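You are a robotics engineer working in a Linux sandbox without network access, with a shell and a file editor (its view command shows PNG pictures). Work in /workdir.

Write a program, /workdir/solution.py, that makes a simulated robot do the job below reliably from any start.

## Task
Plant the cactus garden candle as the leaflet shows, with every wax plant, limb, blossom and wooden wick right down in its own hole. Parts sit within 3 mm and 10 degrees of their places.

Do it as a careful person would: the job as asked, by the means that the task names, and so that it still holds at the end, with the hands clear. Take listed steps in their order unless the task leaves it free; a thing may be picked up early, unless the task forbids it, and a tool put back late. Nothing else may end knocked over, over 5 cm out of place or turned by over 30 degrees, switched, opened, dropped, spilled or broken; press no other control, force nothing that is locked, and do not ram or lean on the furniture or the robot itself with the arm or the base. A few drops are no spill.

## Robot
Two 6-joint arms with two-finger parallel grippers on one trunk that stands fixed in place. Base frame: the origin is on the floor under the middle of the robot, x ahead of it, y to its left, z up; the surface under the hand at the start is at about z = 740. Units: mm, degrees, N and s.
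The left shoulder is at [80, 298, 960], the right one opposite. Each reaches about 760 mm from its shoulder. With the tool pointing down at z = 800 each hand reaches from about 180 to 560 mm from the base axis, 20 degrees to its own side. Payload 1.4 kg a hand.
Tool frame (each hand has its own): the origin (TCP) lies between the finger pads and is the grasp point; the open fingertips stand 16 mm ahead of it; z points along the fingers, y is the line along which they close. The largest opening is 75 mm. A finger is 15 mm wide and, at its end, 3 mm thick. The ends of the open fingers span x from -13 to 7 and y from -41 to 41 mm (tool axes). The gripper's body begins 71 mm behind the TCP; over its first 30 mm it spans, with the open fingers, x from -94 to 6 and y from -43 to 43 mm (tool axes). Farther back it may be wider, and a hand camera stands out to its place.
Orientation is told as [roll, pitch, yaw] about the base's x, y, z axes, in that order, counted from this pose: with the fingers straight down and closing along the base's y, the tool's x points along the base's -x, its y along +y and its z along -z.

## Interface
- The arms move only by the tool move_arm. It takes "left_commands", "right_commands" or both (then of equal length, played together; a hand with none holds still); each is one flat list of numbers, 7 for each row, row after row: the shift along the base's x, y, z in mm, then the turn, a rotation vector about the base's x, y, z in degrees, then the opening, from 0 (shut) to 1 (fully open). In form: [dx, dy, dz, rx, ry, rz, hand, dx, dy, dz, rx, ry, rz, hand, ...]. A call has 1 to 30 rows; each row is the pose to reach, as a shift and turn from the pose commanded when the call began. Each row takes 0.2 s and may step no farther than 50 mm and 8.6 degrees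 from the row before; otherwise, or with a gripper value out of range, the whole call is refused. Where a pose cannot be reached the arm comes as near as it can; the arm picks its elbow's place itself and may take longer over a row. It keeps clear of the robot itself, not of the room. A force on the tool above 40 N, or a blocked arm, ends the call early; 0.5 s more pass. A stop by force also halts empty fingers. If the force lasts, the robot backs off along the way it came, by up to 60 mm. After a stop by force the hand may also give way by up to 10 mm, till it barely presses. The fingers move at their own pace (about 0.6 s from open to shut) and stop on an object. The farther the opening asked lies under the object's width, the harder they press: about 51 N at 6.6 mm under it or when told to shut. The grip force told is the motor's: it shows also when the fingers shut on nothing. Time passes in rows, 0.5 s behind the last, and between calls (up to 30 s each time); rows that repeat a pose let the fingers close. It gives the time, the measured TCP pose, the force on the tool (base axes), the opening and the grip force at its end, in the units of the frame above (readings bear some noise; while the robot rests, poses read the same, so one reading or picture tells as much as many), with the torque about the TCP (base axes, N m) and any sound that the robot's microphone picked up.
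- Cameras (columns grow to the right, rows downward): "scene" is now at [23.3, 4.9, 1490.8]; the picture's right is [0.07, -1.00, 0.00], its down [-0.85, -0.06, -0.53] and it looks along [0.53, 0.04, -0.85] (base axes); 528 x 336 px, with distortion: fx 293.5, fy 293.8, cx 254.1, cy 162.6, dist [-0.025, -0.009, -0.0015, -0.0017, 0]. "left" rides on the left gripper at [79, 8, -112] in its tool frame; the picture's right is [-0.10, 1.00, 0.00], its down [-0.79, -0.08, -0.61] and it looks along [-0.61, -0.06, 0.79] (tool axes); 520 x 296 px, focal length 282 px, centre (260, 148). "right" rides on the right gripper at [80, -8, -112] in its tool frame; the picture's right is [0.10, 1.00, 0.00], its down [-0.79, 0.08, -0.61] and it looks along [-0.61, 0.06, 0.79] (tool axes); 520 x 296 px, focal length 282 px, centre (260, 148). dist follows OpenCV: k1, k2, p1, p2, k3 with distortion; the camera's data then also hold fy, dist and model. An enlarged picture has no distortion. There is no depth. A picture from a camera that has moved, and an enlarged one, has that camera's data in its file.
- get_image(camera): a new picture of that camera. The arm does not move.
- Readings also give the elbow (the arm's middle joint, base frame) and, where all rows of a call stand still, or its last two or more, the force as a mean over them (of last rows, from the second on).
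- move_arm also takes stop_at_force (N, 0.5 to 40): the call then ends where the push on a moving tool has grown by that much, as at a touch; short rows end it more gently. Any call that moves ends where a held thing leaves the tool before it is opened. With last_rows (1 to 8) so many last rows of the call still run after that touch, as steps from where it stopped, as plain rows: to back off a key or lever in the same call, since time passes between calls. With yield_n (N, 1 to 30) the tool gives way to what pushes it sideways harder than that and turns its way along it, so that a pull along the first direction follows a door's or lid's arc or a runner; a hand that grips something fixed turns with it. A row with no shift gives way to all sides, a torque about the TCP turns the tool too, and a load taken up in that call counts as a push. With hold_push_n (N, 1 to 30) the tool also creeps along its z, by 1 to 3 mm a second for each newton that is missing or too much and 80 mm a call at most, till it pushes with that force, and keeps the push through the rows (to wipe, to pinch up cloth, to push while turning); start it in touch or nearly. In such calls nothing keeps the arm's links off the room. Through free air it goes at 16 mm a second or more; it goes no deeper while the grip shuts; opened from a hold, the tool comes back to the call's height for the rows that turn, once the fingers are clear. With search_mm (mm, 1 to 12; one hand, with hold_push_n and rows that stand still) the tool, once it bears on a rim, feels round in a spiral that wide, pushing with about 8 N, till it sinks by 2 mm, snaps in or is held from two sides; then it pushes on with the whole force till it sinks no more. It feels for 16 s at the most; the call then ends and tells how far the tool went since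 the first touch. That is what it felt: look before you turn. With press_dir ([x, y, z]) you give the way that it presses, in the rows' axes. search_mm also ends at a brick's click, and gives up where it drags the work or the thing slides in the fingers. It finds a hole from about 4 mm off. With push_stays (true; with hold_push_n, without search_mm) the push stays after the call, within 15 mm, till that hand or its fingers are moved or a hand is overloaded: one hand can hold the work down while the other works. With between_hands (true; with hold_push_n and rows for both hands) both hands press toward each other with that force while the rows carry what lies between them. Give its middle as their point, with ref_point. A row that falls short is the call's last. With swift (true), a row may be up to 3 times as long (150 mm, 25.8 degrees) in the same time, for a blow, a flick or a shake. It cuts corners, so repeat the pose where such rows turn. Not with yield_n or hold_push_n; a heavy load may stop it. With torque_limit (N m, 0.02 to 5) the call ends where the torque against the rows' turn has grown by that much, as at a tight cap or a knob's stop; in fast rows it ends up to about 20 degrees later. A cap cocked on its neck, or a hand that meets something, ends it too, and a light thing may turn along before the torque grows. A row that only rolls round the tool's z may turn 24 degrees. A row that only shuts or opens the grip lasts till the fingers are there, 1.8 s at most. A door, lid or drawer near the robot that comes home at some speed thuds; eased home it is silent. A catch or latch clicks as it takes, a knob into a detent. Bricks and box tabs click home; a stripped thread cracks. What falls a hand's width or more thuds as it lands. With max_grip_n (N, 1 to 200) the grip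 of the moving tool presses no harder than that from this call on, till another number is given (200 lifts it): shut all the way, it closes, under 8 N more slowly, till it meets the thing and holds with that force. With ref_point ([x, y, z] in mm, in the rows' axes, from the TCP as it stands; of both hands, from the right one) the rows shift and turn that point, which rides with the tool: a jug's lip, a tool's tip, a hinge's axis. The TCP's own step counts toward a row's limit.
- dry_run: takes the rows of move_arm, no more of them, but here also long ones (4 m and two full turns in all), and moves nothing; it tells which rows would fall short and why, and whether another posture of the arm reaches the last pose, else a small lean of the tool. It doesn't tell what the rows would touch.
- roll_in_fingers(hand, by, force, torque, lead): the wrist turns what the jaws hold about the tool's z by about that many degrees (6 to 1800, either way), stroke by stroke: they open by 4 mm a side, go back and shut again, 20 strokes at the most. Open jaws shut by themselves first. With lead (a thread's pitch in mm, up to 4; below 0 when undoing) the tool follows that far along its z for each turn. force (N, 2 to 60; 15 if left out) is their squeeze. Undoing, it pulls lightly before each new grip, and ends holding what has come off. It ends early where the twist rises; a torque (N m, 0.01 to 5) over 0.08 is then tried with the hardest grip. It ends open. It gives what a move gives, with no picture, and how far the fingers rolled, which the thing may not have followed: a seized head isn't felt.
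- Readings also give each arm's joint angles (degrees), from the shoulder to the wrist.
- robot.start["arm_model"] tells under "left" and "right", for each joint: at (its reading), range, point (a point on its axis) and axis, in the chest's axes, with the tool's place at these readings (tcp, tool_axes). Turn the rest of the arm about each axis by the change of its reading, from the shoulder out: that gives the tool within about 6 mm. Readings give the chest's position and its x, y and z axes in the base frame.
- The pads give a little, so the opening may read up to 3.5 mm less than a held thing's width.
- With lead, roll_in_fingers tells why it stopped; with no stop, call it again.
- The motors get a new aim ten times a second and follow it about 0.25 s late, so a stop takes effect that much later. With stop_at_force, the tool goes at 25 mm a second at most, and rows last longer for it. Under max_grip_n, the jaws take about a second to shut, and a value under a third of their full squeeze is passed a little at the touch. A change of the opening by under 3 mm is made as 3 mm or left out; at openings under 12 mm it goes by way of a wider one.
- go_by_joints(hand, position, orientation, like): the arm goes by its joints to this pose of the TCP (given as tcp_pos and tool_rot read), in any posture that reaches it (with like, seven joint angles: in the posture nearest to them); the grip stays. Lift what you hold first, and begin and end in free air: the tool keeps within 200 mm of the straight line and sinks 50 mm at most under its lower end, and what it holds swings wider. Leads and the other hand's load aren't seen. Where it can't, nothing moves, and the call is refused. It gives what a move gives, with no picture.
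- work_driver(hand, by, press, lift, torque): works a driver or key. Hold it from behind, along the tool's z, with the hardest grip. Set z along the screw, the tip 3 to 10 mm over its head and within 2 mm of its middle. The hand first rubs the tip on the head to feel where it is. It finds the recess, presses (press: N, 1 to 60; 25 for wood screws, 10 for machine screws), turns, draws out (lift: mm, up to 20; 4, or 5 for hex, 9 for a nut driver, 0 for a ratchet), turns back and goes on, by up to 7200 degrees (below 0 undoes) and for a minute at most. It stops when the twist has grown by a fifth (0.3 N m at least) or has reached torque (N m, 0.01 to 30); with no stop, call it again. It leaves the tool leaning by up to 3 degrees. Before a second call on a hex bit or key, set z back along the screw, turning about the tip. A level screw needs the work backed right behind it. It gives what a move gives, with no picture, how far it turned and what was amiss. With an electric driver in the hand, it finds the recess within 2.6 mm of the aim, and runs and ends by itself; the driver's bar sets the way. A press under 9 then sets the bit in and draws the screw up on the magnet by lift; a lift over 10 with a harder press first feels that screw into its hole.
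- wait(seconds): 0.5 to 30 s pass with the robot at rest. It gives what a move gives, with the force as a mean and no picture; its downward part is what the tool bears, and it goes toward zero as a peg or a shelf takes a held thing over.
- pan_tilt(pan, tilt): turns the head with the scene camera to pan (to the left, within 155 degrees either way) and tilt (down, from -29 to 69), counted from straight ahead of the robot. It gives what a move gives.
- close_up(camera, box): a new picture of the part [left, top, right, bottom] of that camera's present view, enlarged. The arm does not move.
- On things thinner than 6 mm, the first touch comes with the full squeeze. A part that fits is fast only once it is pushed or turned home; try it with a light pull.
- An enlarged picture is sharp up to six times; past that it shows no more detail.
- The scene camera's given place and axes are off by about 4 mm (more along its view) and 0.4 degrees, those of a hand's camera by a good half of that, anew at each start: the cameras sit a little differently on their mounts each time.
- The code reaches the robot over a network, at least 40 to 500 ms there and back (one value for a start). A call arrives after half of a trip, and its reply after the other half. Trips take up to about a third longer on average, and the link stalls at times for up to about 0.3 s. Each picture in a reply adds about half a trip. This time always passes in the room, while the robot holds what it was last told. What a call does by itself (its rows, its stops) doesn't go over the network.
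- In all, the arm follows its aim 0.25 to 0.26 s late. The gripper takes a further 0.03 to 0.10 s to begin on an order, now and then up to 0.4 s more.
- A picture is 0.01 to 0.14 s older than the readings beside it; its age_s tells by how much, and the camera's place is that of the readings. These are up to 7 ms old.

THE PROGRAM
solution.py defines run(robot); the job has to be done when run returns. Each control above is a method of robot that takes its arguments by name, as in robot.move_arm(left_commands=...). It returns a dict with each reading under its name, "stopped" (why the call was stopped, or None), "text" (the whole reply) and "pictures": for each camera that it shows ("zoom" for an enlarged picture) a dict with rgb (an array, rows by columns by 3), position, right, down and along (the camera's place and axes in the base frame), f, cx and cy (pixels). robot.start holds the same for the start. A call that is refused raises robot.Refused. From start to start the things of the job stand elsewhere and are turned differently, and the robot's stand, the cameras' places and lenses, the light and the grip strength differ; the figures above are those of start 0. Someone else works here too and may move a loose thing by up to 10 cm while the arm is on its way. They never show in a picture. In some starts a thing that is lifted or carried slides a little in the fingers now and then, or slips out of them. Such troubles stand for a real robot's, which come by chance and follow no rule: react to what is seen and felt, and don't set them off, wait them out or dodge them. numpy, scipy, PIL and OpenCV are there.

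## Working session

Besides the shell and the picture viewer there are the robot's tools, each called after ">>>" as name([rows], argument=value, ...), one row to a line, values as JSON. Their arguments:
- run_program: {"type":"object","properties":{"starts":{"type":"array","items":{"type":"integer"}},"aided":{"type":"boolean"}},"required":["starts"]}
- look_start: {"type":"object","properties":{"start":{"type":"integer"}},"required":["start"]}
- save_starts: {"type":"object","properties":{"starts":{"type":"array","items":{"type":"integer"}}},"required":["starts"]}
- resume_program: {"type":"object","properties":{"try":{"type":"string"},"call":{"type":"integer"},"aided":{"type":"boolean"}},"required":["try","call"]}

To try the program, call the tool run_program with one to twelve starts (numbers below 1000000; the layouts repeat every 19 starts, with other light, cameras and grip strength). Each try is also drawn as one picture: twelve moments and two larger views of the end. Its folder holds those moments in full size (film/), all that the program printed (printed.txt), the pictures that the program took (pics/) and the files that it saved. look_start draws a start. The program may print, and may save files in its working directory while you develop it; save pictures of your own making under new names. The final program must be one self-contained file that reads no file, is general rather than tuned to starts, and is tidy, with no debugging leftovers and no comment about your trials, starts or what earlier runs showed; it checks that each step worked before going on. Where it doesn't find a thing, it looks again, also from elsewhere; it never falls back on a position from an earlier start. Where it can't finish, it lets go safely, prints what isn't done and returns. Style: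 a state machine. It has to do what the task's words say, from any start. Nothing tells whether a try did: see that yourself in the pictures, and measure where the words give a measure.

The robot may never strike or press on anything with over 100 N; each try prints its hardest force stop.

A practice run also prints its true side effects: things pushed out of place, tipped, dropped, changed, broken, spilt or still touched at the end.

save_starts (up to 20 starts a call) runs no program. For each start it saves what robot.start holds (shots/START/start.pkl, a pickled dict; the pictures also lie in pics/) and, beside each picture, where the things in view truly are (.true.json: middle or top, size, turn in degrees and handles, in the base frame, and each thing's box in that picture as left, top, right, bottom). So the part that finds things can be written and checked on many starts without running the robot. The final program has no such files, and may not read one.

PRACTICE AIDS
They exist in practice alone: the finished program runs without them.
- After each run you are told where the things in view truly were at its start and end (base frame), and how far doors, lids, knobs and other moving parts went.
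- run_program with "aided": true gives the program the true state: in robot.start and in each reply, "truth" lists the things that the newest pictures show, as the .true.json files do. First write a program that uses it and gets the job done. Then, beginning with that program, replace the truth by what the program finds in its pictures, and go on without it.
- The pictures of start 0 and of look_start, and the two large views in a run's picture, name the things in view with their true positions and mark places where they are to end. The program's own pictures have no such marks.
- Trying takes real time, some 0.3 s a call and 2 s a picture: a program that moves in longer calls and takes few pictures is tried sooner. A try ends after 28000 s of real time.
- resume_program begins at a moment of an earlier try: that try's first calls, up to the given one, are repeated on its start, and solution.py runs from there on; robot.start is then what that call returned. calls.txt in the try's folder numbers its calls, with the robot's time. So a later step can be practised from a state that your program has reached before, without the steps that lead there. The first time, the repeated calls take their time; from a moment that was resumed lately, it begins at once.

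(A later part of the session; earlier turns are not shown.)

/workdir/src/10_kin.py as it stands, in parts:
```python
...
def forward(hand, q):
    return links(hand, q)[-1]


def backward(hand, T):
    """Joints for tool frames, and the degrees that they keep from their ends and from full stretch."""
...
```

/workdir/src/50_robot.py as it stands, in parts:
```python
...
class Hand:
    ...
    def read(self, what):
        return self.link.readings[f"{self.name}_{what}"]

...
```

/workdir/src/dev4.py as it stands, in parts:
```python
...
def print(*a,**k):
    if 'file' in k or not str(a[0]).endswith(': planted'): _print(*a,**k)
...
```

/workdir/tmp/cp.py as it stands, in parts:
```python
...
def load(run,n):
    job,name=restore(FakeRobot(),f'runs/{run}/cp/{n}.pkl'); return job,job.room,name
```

```bash
cd /workdir && sed -n 1,45p runs/037_start10/trace.txt | cut -c1-220; sed -n 76,123p runs/037_start10/trace.txt | cut -c1-160; cat src/10_kin.py; cat src/dev4.py | head -130
```

```text
get_ready @0 t0 cpu0 
   holes 11.0 shift 609.5
take_stock @85 t114 cpu2 
   holes 10.0 shift 0.1
   identify green [ 85. 272. 761.] [('green trunk', array([116.2, 295.8, 761.4]), array([-0.79, -0.62,  0.  ]), np.float64(0.73))]
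   identify green [ 55. 206. 761.] [('green large barrel', array([ 40.1, 199.9, 763.1]), array([0.  , 0.01, 1.  ]), np.float64(0.97))]
   identify green [-182.  238.  761.] [('green plump rosette', array([-183.7,  236.4,  757.1]), array([-0.,  0.,  1.]), np.float64(1.02))]
   identify green [ -55. -389.  761.] [('green arm', array([ -53.3, -378. ,  757.7]), array([ 0.01, -1.  , -0.02]), np.float64(0.9))]
   identify green [ -92. -100.  761.] [('green arm', array([-99.4, -98.4, 757. ]), array([-0.,  0.,  1.]), np.float64(1.02))]
   identify teal [ 50. 408. 761.] [('teal small barrel', array([ 49.2, 407.3, 749. ]), array([-0., -0.,  1.]), np.float64(0.89))]
   identify lime [  72. -211.  761.] [('lime large pad', array([  40.3, -200.1,  763. ]), array([-0.01,  0.  ,  1.  ]), np.float64(0.92))]
   identify lime [-41. 200. 761.] [('lime small pad', array([-55.1, 199.9, 763. ]), array([0.01, 0.01, 1.  ]), np.float64(1.02))]
   identify lime [-41. 277. 761.] [('lime small pad', array([-55.1, 275. , 762.9]), array([0.01, 0.  , 1.  ]), np.float64(1.02))]
   identify purple [-230. -160.  761.] [('purple leafy rosette', array([-228.9, -162.2,  749. ]), array([-0.,  0.,  1.]), np.float64(0.98))]
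   identify red [-170.  -13.  761.] [('red rose', array([-174. ,  -13.2,  757. ]), array([0., 0., 1.]), np.float64(0.92))]
   identify blue [-22. 352. 761.] [('blue plump rosette', array([-23.7, 351.1, 757. ]), array([-0., -0.,  1.]), np.float64(0.95))]
   identify pink [-102.  343.  761.] [('pink blossom', array([-100.6,  343.2,  757. ]), array([ 0., -0.,  1.]), np.float64(1.02))]
   identify yellow [ -95. -235.  761.] [('yellow blossom', array([ -94.5, -236.2,  757. ]), array([-0.,  0.,  1.]), np.float64(0.82))]
   identify orange [ -51. -276.  761.] [('orange blossom', array([ -55. , -274.8,  762.8]), array([0., 0., 1.]), np.float64(0.82))]
   identify white [-212. -252.  761.] [('white pale rosette', array([-212.2, -252.8,  757. ]), array([-0.,  0.,  1.]), np.float64(0.99))]
   identify brown [-150. -275.  773.] [('brown wick', array([-149.9, -275. ,  763. ]), array([0., 0., 1.]), np.float64(1.0))]
   identify brown [-150. -350.  773.] [('brown wick', array([-150. , -349.9,  763. ]), array([0., 0., 1.]), np.float64(1.0))]
choose @230 t349 cpu69 
pick @230 t349 cpu73 green trunk left cost 10.3 lean 46 w 17 at [116. 296. 761.] tilt 90
    l creep [-0.6 -0.5 -1.6] gap  F [-3.0, -0.5, 0.5]
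   refit#0 green trunk True agree 0.77 clash 0.01 spill 0.00 moved [ 0.1 -0.  -0.1] [0.4 0.5 0.1] l(2.0)[-2.7 -0.4] s(1.0)[-0.4  0.4]
    l creep [-0.1  0.3 -0.4] gap  F [-1.2, -0.5, 0.6]
    closed left 16.6 17.4
    withdraw True 29
check_hold @241 t382 cpu73 
   refit#1 green trunk True agree 0.66 clash 0.00 spill 0.00 moved [ 1.2 -2.   1.5] [-0.1 -1.1 -4.4] l(1.0)[0.  1.9] r(1.1)[1.1 0.1] s(1.0)[1.  0.3]
plan_on @245 t382 cpu73 
hand_over @245 t382 cpu74 cost 5.2 w 25
    r creep [-1.4  0.2  1.4] gap  F [-1.8, -1.7, 0.2]
   refit#2 green trunk True agree 0.49 clash 0.01 spill 0.00 moved [-0.1 -0.8  0.4] [-0.3 -0.3 -0.2] l(0.4)[0.1 0.1] r(0.4)[-0.   0.3] s(1.0)[ 0.6 -0.9]
    r creep [ 0.2 -1.  -1.6] gap  F [-2.1, -2.0, 1.3]
    r creep [1.5 1.4 0.4] gap  F [-0.7, -1.0, 0.1]
    r creep [ 0.3 -0.6  0.9] gap  F [-0.6, -0.2, 0.4]
    closed right 25.0 16.3
check_hold @263 t419 cpu74 
   refit#3 green trunk True agree 0.47 clash 0.01 spill 0.01 moved [-0.8 -1.3  0.9] [ 0.  -0.1 -0.3] l(0.4)[-0.1 -0. ] r(0.4)[0.1 0.2] s(1.0)[ 0.6 -0.4]
plan_on @269 t419 cpu75 
line_up @269 t419 cpu75 cost 0.2 lean 45 to [ 30.   5. 783.]
    r creep [1.1 1.2 5.9] gap  F [-3.6, -1.0, -0.2]
   refit#4 green trunk True agree 0.52 clash 0.00 spill 0.00 moved [-0.5 -2.   0.5] [ 0.7 -1.4 -0.2] l(0.4)[-0.  -0.6] r(0.4)[ 0.3 -0.1] s(1.0)[ 0.3 -0.1] l(0.4)[0.4 0.2]
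recover @312 t511 cpu76 
   !! stopped in row 3 (right hand): the force on the tool passed its limit at 40 N (the readings are from after the stop); the commanded pose is now the measur
    anchor right 0.0
   TROUBLE the right arm did not get through: stopped in row 3 (right hand): the force on the tool passed its limit at 40 N (the readings are from after the sto
recover @316 t518 cpu76 
   !! stopped in row 6 (right hand): the force on the tool passed its limit at 40 N (the readings are from after the stop); the commanded pose is now the measur
    anchor right 0.0
   TROUBLE the right arm did not get through: stopped in row 6 (right hand): the force on the tool passed its limit at 40 N (the readings are from after the sto
recover @320 t526 cpu76 
set_down @321 t528 cpu76 
    r creep [1.7 2.1 2.9] gap  F [-1.4, -0.5, 0.2]
take_stock @327 t545 cpu76 
   holes 10.0 shift 0.1
   identify green [-116.   50.  771.] [('green trunk', array([-121.1,   80.8,  761.5]), array([-0.07, -1.  ,  0.  ]), np.float64(0.89))]
choose @345 t572 cpu81 
pick @345 t572 cpu83 lime large pad right cost 10.7 lean 30 w 14 at [  40. -200.  763.] tilt 0
    r creep [-0.6 -0.2 -1. ] gap  F [-1.3, 0.4, -0.2]
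   refit#5 lime large pad True agree 0.82 clash 0.00 spill 0.00 moved [ 0.3 -0.4 -0.2] [-0.7 -0.3 -0. ] l(0.8)[ 0.1 -0.4] r(0.4)[ 0.1 -0.1] s(1.0)[0.6 0.4]
    r creep [-1.9  0.5 -2.4] gap  F [0.5, 0.0, 0.0]
    r creep [-0.3  0.4  1.4] gap  F [-1.6, -0.3, 0.7]
    r creep [ 0.1  0.6 -0.3] gap  F [0.2, -0.7, -0.2]
    closed right 13.8 17.1
    withdraw True 29
check_hold @359 t610 cpu83 
   refit#6 lime large pad True agree 0.58 clash 0.00 spill 0.00 moved [0.1 0.8 1.2] [ 0.8  0.7 -0.4] l(0.8)[ 0. -0.] r(0.4)[0.2 0.1] s(1.0)[ 0.9 -0.3]
plan_on @363 t610 cpu84 
hand_over @363 t610 cpu86 cost 10.4 w 14
    anchor right 7.0
    l creep [-1.5 -0.2  3.3] gap  F [-0.8, 0.1, 0.8]
   refit#7 lime large pad True agree 0.52 clash 0.00 spill 0.00 moved [0.8 0.1 0.1] [-1.  -0.6 -0.3] l(0.4)[0.2 0.1] r(0.4)[0.3 0. ] s(1.0)[ 0.  -0.1]
    l creep [ 1.9 -1.4  2.9] gap  F [-1.2, 0.5, 1.5]
    l creep [-1.9  0.2 -1.4] gap  F [-1.5, -0.6, -0.4]
    l creep [0.9 0.5 0.8] gap  F [-0.5, 0.7, 1.5]
    closed left 13.0 16.9
check_hold @382 t658 cpu86 
   refit#8 lime large pad True agree 0.42 clash 0.00 spill 0.00 moved [0.7 0.2 0.5] [ 0.6  0.  -0.5] l(0.4)[-0.1 -0.1] r(0.4)[-0.  0.] s(1.0)[-0.6 -0.6]
plan_on @387 t658 cpu86 
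hand_over @387 t658 cpu87 cost 5.5 w 48
    r creep [ 1.  -1.2  1.4] gap  F [0.7, 0.1, 2.3]
   refit#9 lime large pad True agree 0.47 clash 0.00 spill 0.00 moved [-0.3  0.3  0.1] [ 1.6  0.2 -0.2] l(0.4)[ 0.1 -0. ] r(0.4)[-0.1  0.1] s(1.0)[-0.8 -0.2]
    r creep [ 0.5  0.4 -1. ] gap  F [-0.6, 0.3, -0.1]
    closed right 46.6 16.3
check_hold @403 t686 cpu87 
   refit#10 lime large pad True agree 0.48 clash 0.02 spill 0.00 moved [ 0.6  1.3 -0.8] [-0.6  1.1 -0.4] l(0.4)[-0.  -0.3] r(0.4)[ 0.1 -0.5] s(1.0)[0.2 0.2]
plan_on @408 t686 cpu87 
line_up @408 t686 cpu87 cost 0.1 lean 37 to [ 30. -94. 783.]
    r creep [1.  1.7 3.4] gap  F [-0.8, 0.7, 0.1]
   refit#11 lime large pad True agree 0.54 clash 0.00 spill 0.00 moved [-0.7  0.2  0.2] [-0.  -0.3 -1.9] l(0.4)[0.  0.6] r(0.4)[ 0.1 -0.8] s(1.0)[-0.1 -0.3] l(0
# ---------------------------------------------------------------- geometry
UP = np.array([0.0, 0, 1])
CROSS = np.vstack([np.eye(3), -np.eye(3)])


def rotation(v):
    return cv2.Rodrigues(np.asarray(v, float))[0]


def rotvec(R):
    return Rotation.from_matrix(R).as_rotvec()


def axis_turn(axis, degrees):
    """Rotation matrices about axis 0, 1 or 2, one for each of the angles."""
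    a = np.radians(np.asarray(degrees, float))
    R = np.zeros(a.shape + (3, 3))
    i, j = (axis + 1) % 3, (axis + 2) % 3
    R[..., axis, axis] = 1
    R[..., i, i] = R[..., j, j] = np.cos(a)
    R[..., j, i] = np.sin(a)
    R[..., i, j] = -np.sin(a)
    return R


def frame(R=np.eye(3), p=(0, 0, 0)):
    R, p = np.asarray(R, float), np.asarray(p, float)
    T = np.zeros(np.broadcast_shapes(R.shape[:-2], p.shape[:-1]) + (4, 4))
    T[..., :3, :3], T[..., :3, 3], T[..., 3, 3] = R, p, 1
    return T


def inverse(T):
    Rt = np.swapaxes(T[..., :3, :3], -1, -2)
    return frame(Rt, -(Rt @ T[..., :3, 3:])[..., 0])


def apply(T, X):
    X = np.asarray(X, float)
    if X.ndim == 1:
        return T[..., :3, :3] @ X + T[..., :3, 3]
    return X @ np.swapaxes(T[..., :3, :3], -1, -2) + T[..., None, :3, 3]


def shifted(T, d):
    T = T.copy()
    T[..., :3, 3] += d
    return T


def twist(x):
    """Frames of small shifts x[..., :3] in mm and turns x[..., 3:] in degrees."""
    if x.ndim == 1:
        return frame(rotation(np.radians(x[3:])), x[:3])
    return frame(Rotation.from_rotvec(x[:, 3:], degrees=True).as_matrix(), x[:, :3])


def unit(v):
    return v / np.linalg.norm(v, axis=-1, keepdims=True)


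def apart(A, B):
    """Distance in mm and angle in degrees between two frames."""
    return (np.linalg.norm(A[:3, 3] - B[:3, 3]),
            np.degrees(np.linalg.norm(rotvec(A[:3, :3].T @ B[:3, :3]))))


def blend(A, B, t):
    R = rotation(t * rotvec(B[:3, :3] @ A[:3, :3].T)) @ A[:3, :3]
    return frame(R, A[:3, 3] + t * (B[:3, 3] - A[:3, 3]))


def tool_turn(heading, lean, roll=0.0):
    """Tool axes with the fingers leaning from straight down toward a heading."""
    return axis_turn(2, heading) @ axis_turn(1, -np.asarray(lean, float)) @ DOWN @ axis_turn(2, roll)


# -------------------------------------------------------------- kinematics
DOWN = np.diag([-1.0, 1.0, -1.0])
SIDE = {"left": 1, "right": -1}
OTHER = {"left": "right", "right": "left"}
UPPER_ARM, FOREARM, FOREARM_BEND, WRIST_LINK = 264.0, 252.24, 13.76, 74.0
WRIST_TO_TCP = np.array([44.03, 0.0, 166.3])
FLANGE = np.array([[0.0, 0, 1], [0, 1, 0], [-1, 0, 0]])
LOW = np.array([-120.0, -88, 19, -88, -88, -118])
HIGH = np.array([120.0, 118, 175, 88, 88, 118])


def links(hand, q):
    """Frames of the upper arm, forearm, wrist and tool for joints (heading, shoulder, elbow, pitch, yaw, roll)."""
    q = np.asarray(q, float)
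    Rz = axis_turn(2, q[..., 0])
    fore = q[..., 1] + q[..., 2] - 90
    Ru, Rf, Rw = (Rz @ axis_turn(1, angle) for angle in (q[..., 1], fore - FOREARM_BEND, fore + q[..., 3]))
    shoulder = np.array([60.0, 300.0 * SIDE[hand], 960.0]) + 20 * Rz[..., 0]
    elbow = shoulder + UPPER_ARM * Ru[..., 2]
    wrist = elbow + FOREARM * Rf[..., 0]
    R = Rw @ axis_turn(2, q[..., 4]) @ axis_turn(0, q[..., 5]) @ FLANGE
    tcp = wrist + WRIST_LINK * Rw[..., 0] + R @ WRIST_TO_TCP
    return frame(Ru, shoulder), frame(Rf, elbow), frame(Rw, wrist), frame(R, tcp)


def forward(hand, q):
    return links(hand, q)[-1]


def backward(hand, T):
    """Joints for tool frames, and the degrees that they keep from their ends and from full stretch."""
    R = T[..., :3, :3]
    c = T[..., :3, 3] - R @ WRIST_TO_TCP - np.array([60.0, 300.0 * SIDE[hand], 960.0])
    heading = np.degrees(np.arctan2(c[..., 1], c[..., 0]))
    M = axis_turn(2, -heading) @ R @ FLANGE.T
    yaw = np.degrees(np.arcsin(np.clip(M[..., 1, 0], -1, 1)))
    pitch = np.arctan2(-M[..., 2, 0], M[..., 0, 0])
    roll = np.degrees(np.arctan2(-M[..., 1, 2], M[..., 1, 1]))
    r = np.hypot(c[..., 0], c[..., 1]) - 20 - WRIST_LINK * np.cos(pitch)
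    z = c[..., 2] + WRIST_LINK * np.sin(pitch)
    cos = (r * r + z * z - UPPER_ARM ** 2 - FOREARM ** 2) / (2 * UPPER_ARM * FOREARM)
    bend = np.arccos(np.clip(cos, -1, 1))
    shoulder = np.degrees(np.arctan2(r, z) - np.arctan2(FOREARM * np.sin(bend), UPPER_ARM + FOREARM * np.cos(bend)))
    elbow = np.degrees(bend) + FOREARM_BEND
    q = np.stack([heading, shoulder, elbow, np.degrees(pitch) - shoulder - elbow + 90, yaw, roll], -1)
    return q, np.minimum(np.minimum(q - LOW, HIGH - q).min(-1), 200 * (1 - cos))


def read_pose(reply, hand):
    R = Rotation.from_euler("xyz", reply[hand + "_tool_rot"], degrees=True).as_matrix()
    return frame(R @ DOWN, reply[hand + "_tcp_pos"])


# ---- dev harness: logging of states, fits and creeps; checkpoints for resume
import copy
_identify=Room.identify
def identify(self,colour,X,radius,*a):
    before=set(self.missing()); ok=_identify(self,colour,X,radius,*a); new=before-set(self.missing())
    note('   identify',colour,X.round(),[(str(p),p.pose[:3,3].round(1),p.pose[:3,2].round(2),round(p.merit,2)) for p in new]); return ok
Room.identify=identify
TRACE=open('trace.txt','w'); CALLS=[0]; FITS=[]; T0=time.time()
def note(*a):
    print(*a,file=TRACE,flush=True)
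_call=Link.call
def call(self,name,**k):
    CALLS[0]+=1; r=_call(self,name,**k)
    if 'truth' in r: self.truth=r['truth']
    if name=='move_arm' and 'out of reach' in r['text']: note('   !!',[l for l in r['text'].split('\n') if 'out of reach' in l])
    if name=='move_arm' and (r['stopped'] or 'sound' in r['text'] or 'thud' in r['text'] or 'click' in r['text']): note('   !!',r['stopped'],[l for l in r['text'].split('\n') if 'sound' in l or 'thud' in l or 'click' in l])
    return r
Link.call=call
def rel(A,B):
    D=inverse(A)@B; return '%s %s'%(D[:3,3].round(1),np.degrees(rotvec(D[:3,:3])).round(1))
_fit_part=fit_part; LAST=[None]
def fit_part(*a,**k):
    LAST.append(_fit_part(*a,**k)); del LAST[:-2]; return LAST[-1]
_refit=Room.refit
def refit(self,part,views,*a,**k):
    before=part.pose; packed=[pack(v) for v in views]; others=[(p.kind,p.colour,p.pose) for p in self.parts]; sl=[v.slack for v in views]
    for d in packed: d['hand']=d['hand'].name if d['hand'] else None
    del LAST[:]; ok=_refit(self,part,views,*a,**k); far=len(LAST)>1 and LAST[1].merit>LAST[0].merit+0.04; f=LAST[int(far)] if LAST else None
    if not views: note('   refit NO VIEWS'); return ok
    D=f.pose@inverse(before)
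    note('   refit#%d %s %s agree %.2f clash %.2f spill %.2f moved'%(len(FITS),part,str(ok)+' FAR'*int(far),f.agree,f.clash,f.spill),(f.pose[:3,3]-before[:3,3]).round(1),np.degrees(rotvec(D[:3,:3])).round(1),
         ' '.join('%s(%.1f)%s'%(v.hand.name[0] if v.hand else 's',s,m.round(1)) for v,s,m in zip(views,sl,f.shifts)))
    FITS.append(1); os.makedirs('fits',exist_ok=True)
    for d in packed: d['rgb']=cv2.imencode('.png',d['rgb'])[1]
    pickle.dump(dict(views=packed,part=self.parts.index(part),before=before,after=f.pose,shifts=f.shifts,parts=others,args=a,kw=k,leaflet=self.leaflet[0][1],ok=ok),open('fits/%03d.pkl'%(len(FITS)-1),'wb'))
    return ok
Room.refit=refit
def wrap(cls,name):
    f=getattr(cls,name)
    def g(self,*a,**k):
        r=f(self,*a,**k); note('   ',self.name[0],name,r.round(1) if r is not None else a[0],'gap',self.read('finger_gap') if name=='grip' else '','F',self.read('wrist_force')); return r
    setattr(cls,name,g)
wrap(Hand,'creep')
_press=Hand.press
def press(self,T,at,force,sway=0):
    _press(self,T,at,force,sway); note('    press',force,sway,'part at',(self.part.pose[:3,3]-at).round(1) if self.part else '','F',self.read('wrist_force'))
Hand.press=press
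_anchor=Hand.anchor
def anchor(self):
    d=apart(forward(self.name,self.aim),self.link.tools[self.name])[0]; _anchor(self); note('    anchor',self.name,'%.1f'%d)
Hand.anchor=anchor
KLOG=[]
_send=Hand.send
def send(self,rows,**k):
    _send(self,rows,**k); KLOG.append((self.name,self.aim,self.joints(),self.read('wrist_force'),self.read('torque'))); pickle.dump(KLOG,open('k.pkl','wb'))
Hand.send=send
_grip=Hand.grip
def grip(self,o,**k):
    _grip(self,o,**k)
    if o==0: note('    closed',self.name,self.read('finger_gap'),self.read('gripper_force'))
Hand.grip=grip
def light(v):
    w=View.__new__(View); w.f,w.centre,w.pose,w.given,w.size,w.cast,w.slack=v.f,v.centre,v.pose,v.given,v.size,v.cast,v.slack; return w.__dict__
def heavy(d):
    w=View.__new__(View); w.__dict__.update(d); return w
def calstate(c): return dict(errors=c.errors,doubt=c.doubt,sightings=[(r,light(v),X,s) for r,v,X,s in c.sightings])
def setcal(c,d): c.errors,c.doubt,c.sightings=d['errors'],d['doubt'],[(r,heavy(v),X,s) for r,v,X,s in d['sightings']]
def checkpoint(job,name):
    r=job.room; idx=lambda p: None if p is None else r.parts.index(p)
    S=state(r); S.update(calls=CALLS[0],name=name,free=r.link.free,readings={k:v for k,v in r.link.readings.items() if k not in('pictures','truth')},tools=r.link.tools,
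        headcal=calstate(r.head.calibration),wide=light(r.head.wide),goals=[(idx(g.part),g.failures) for g in job.goals],goal=job.goals.index(job.goal) if job.goal else None,part=idx(job.part),
        flags={k:getattr(job,k) for k in('ready','inspected','plans','misses')},doubt=[p.doubtful for p in r.parts],grasp=job.grasp,way=job.way and dict(job.way.__dict__,hand=job.way.hand and job.way.hand.name),
        more={h.name:dict(cal=calstate(h.calibration),part=idx(h.part),**{k:getattr(h,k) for k in('opening','hold','width','cast','lag','side','play')}) for h in r.hands})
    os.makedirs('cp',exist_ok=True); pickle.dump(S,open('cp/%d.pkl'%CALLS[0],'wb'))
def restore(robot,path):
    S=pickle.load(open(path,'rb')); robot_start=robot.start
    class Shim:
        Refused=robot.Refused; start=pickle.load(open(glob.glob('/workdir/shots/*/start.pkl')[0],'rb'))
    job=Job(Shim()); r=job.room; r.link.robot=robot; r.link.readings=S['readings']; r.link.tools=S['tools']; r.link.base=S['base']; r.link.free=S['free']; r.wary=False
    r.leaflet=[(LEAFLET[0],S['leaflet'])]; setcal(r.head.calibration,S['headcal']); r.head.wide=heavy(S['wide']); CALLS[0]=S['calls']
    P=lambda k: None if k is None else r.parts[k]
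    for p,(T,m) in zip(r.parts,S['parts']): p.pose,p.merit=T,m
    for h in r.hands:
        d=S['hands'][h.name]; h.mount,h.given_mount,h.aim=d['mount'],d['given'],d['aim']; m=dict(S['more'][h.name]); setcal(h.calibration,m.pop('cal')); h.part=P(m.pop('part')); h.__dict__.update(m)
    for g,(k,f) in zip(job.goals,S['goals']): g.part,g.failures=P(k),f
    job.goal=None if S['goal'] is None else job.goals[S['goal']]; job.part=P(S['part']); job.grasp=S.get('grasp',S['way'] and S['way']['grasp'])
    if S['way']: job.way=Way(**dict(S['way'],hand=next((h for h in r.hands if h.name==S['way']['hand']),None)))
    job.ready=True; job.__dict__.update(S.get('flags',{}))
    r.sockets=[(g.name,g.poses()[0][0]) for g in job.goals if g.carrier and g.ready()]
    for p,d in zip(r.parts,S.get('doubt',[])): p.doubtful=d
    return job,S['name']
def lean(T): return np.degrees(np.arccos(-T[2,2]))
def drive(job,name,stop=lambda job,name:False):
    state=getattr(job,name); t0=time.process_time()
    while state and not stop(job,state.__name__):
        name=state.__name__
        if name in('choose','line_up','hand_over','take_stock','inspect','set_down'): checkpoint(job,name)
        w=job.way; extra=''
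        if name=='pick': extra='%s %s cost %.1f lean %.0f w %.0f at %s tilt %.0f'%(job.part,w.hand.name,w.cost,lean(job.part.pose@w.grasp),w.width,job.part.pose[:3,3].round(0),np.degrees(np.arccos(job.part.pose[2,2].clip(-1,1))))
        if name=='line_up': extra='cost %.1f lean %.0f to %s'%(w.cost,lean(w.target@w.grasp),w.target[:3,3].round(0))
        if name=='hand_over': extra='cost %.1f w %.0f'%(w.cost,w.next_width)
        note('%s @%d t%.0f cpu%.0f'%(name,CALLS[0],job.room.link.readings['t'],time.process_time()-t0),extra)
        try: state=state()
        except Exception as trouble:
            if not isinstance(trouble,(Trouble,job.room.link.robot.Refused)):
                import traceback; note(traceback.format_exc()); print('BUG',traceback.format_exc()[-400:]); job.troubles+=3
            note('   TROUBLE',trouble); print(job.part,name,str(trouble)[:90],'@',CALLS[0]); state=job.recover; job.troubles+=1 if job.ready else 15
    print('planted',sum(g.part is not None for g in job.goals),'missing',[g.name for g in job.goals if not g.part],'real %.0f cpu %.0f mem %d'%(time.time()-T0,time.process_time()-t0,__import__('resource').getrusage(0).ru_maxrss/1000))
_print=print
def print(*a,**k):
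    if 'file' in k or not str(a[0]).endswith(': planted'): _print(*a,**k)
def run(robot):
    path=open('/workdir/tmp/resume.txt').read().strip() if robot.start['t']>1 else None
    job,name=restore(robot,path) if path else (Job(robot),'get_ready')
    drive(job,name,STOP)
_lay=lay_holes
def lay_holes(*a):
    r=_lay(*a); note('   holes %.1f shift %.1f'%(r[0],np.linalg.norm(apply(r[1],ROUND_STANDS)-ROUND_STANDS,axis=1).max())); return r
_withdraw=Hand.withdraw
def withdraw(self,terrain):
    z=self.tool()[2,3]; ok=_withdraw(self,terrain); note('    withdraw',ok,'%.0f'%(self.tool()[2,3]-z)); return ok
Hand.withdraw=withdraw
```

```bash
cd /workdir && cat > tmp/a1.py <<'E'
import pickle,numpy as np,sys
np.set_printoptions(precision=1,suppress=True,linewidth=200)
exec(open('/workdir/tmp/lib.py').read())
K=pickle.load(open('runs/037_start10/k.pkl','rb'))
for i,(n,aim,q,F,T) in enumerate(K):
    if n=='right' and q[2]<50:
        print(i,aim,q,backward(n,forward(n,q))[1].round(1),forward(n,q)[:3,3],F)
E
python3 tmp/a1.py | head -50
```

```text
19 [ 34.47  51.56  46.48  75.32 -31.38  77.4 ] [ 34.34  51.72  45.86  75.91 -31.09  77.53] 12.1 [496.9 -60.9 912.6] [-5.7, -5.6, -1.0]
33 [ 6.57 61.95 31.29 61.62 -0.93  8.85] [ 6.67 60.93 33.09 60.67 -0.68  8.66] 11.3 [ 618.4 -230.   895. ] [7.8, 1.0, 1.4]
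41 [ 52.69  62.97  35.75  34.76  -3.69 -71.41] [ 52.91  62.18  37.95  33.25  -3.76 -71.12] 17.6 [504.6 201.1 925.9] [-3.5, -3.8, -0.7]
66 [ 20.78  65.83  36.08  36.    28.39 -26.73] [ 20.8   65.4   37.66  35.74  28.53 -26.94] 17.1 [630.7 -17.  874.4] [-6.0, -2.1, 0.4]
67 [ 20.54  66.31  39.33  32.57  27.87 -26.55] [ 20.69  66.29  39.3   32.78  27.8  -26.54] 19.5 [635.  -18.5 859.8] [-3.6, -1.0, -0.2]
70 [ 20.51  72.06  27.49  38.93  28.37 -27.19] [ 20.59  70.83  29.93  37.9   28.49 -27.14] 7.9 [640.8 -15.9 861.6] [-6.4, -2.5, 0.0]
71 [ 20.58  72.49  27.06  39.36  28.25 -27.26] [ 20.65  71.25  29.29  38.02  28.56 -27.13] 7.3 [641.2 -14.8 860.9] [5.8, 1.9, 2.8]
72 [ 20.59  72.91  26.64  39.78  28.08 -27.33] [ 20.53  72.55  27.46  39.69  28.13 -27.25] 5.7 [640.5 -17.9 854.8] [6.7, 2.7, 0.2]
73 [ 20.71  72.25  28.22  37.98  28.26 -27.29] [ 20.66  71.82  28.59  37.94  28.18 -27.08] 6.7 [643.2 -15.  859.2] [-3.7, -1.5, 0.3]
74 [ 20.68  72.46  28.93  38.64  27.95 -27.23] [ 20.65  72.13  27.89  38.69  28.16 -27.2 ] 6.1 [642.5 -15.6 858.7] [1.1, 0.6, 2.3]
75 [ 20.67  72.14  28.88  38.32  28.14 -27.22] [ 20.62  70.95  29.74  36.95  28.05 -26.85] 7.7 [644.6 -15.2 863.2] [-6.6, -2.1, -0.3]
76 [ 20.67  72.17  28.62  38.54  28.14 -27.22] [ 20.7   70.94  30.4   37.18  27.81 -27.2 ] 8.4 [642.1 -16.1 858.3] [-8.8, -2.5, -0.1]
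77 [ 20.    73.73  23.17  41.07  31.61 -30.13] [ 20.05  70.43  27.94  37.52  31.48 -30.1 ] 6.1 [648.  -13.  882.3] [-26.4, -9.0, -0.2]
78 [ 19.98  72.45  26.19  40.05  31.53 -30.13] [ 19.93  70.64  27.29  37.07  31.82 -30.21] 5.6 [651.  -12.5 885.7] [-24.2, -9.0, 0.4]
79 [ 19.96  73.22  24.23  42.4   31.81 -30.19] [ 19.87  71.35  27.52  40.38  32.   -30.16] 5.7 [638.9 -17.  869.3] [-21.7, -7.6, 0.2]
80 [ 19.67  72.96  24.39  43.54  32.63 -30.35] [ 19.6   71.34  29.22  41.55  32.89 -30.47] 7.2 [630.1 -21.  857.1] [-29.2, -9.9, 0.3]
81 [ 19.55  72.23  25.62  44.7   33.2  -30.59] [ 19.58  72.04  26.57  44.15  33.11 -30.4 ] 5.0 [628.  -21.3 861.5] [3.8, 1.2, 0.6]
82 [ 19.11  73.16  22.96  47.24  34.47 -30.69] [ 19.03  70.85  29.41  44.29  34.41 -30.74] 7.4 [621.7 -26.5 857.6] [-28.5, -9.9, 0.5]
83 [ 18.85  72.52  24.36  48.94  34.69 -30.8 ] [ 18.84  71.28  26.96  47.71  34.75 -30.91] 5.3 [617.4 -29.3 862.6] [-6.8, -2.5, 0.4]
181 [ 26.35  61.97  47.04  34.89  47.8  -86.92] [ 26.64  61.47  47.29  34.76  47.24 -86.67] 28.3 [583.1  65.6 886.4] [-1.0, -0.2, 0.5]
250 [ 49.05  74.42  42.25  13.29 -28.04  46.31] [ 49.12  74.47  41.59  13.57 -28.02  46.45] 22.6 [544.8 183.8 803.2] [-5.7, -7.5, 1.4]
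251 [ 49.05  74.42  42.25  13.29 -28.04  46.31] [ 49.01  74.57  41.28  13.62 -28.    46.32] 22.3 [546.2 183.4 804. ] [-2.6, -2.2, 0.1]
252 [ 49.03  73.04  40.5   15.48 -28.02  46.29] [ 48.99  73.24  41.18  14.68 -27.84  46.14] 22.2 [546.6 183.9 817. ] [6.5, 6.6, -1.2]
253 [ 49.    71.26  39.45  17.93 -28.    46.27] [ 49.05  71.7   39.57  17.98 -27.95  46.19] 20.0 [546.  183.9 837.1] [5.8, 7.1, -0.9]
```

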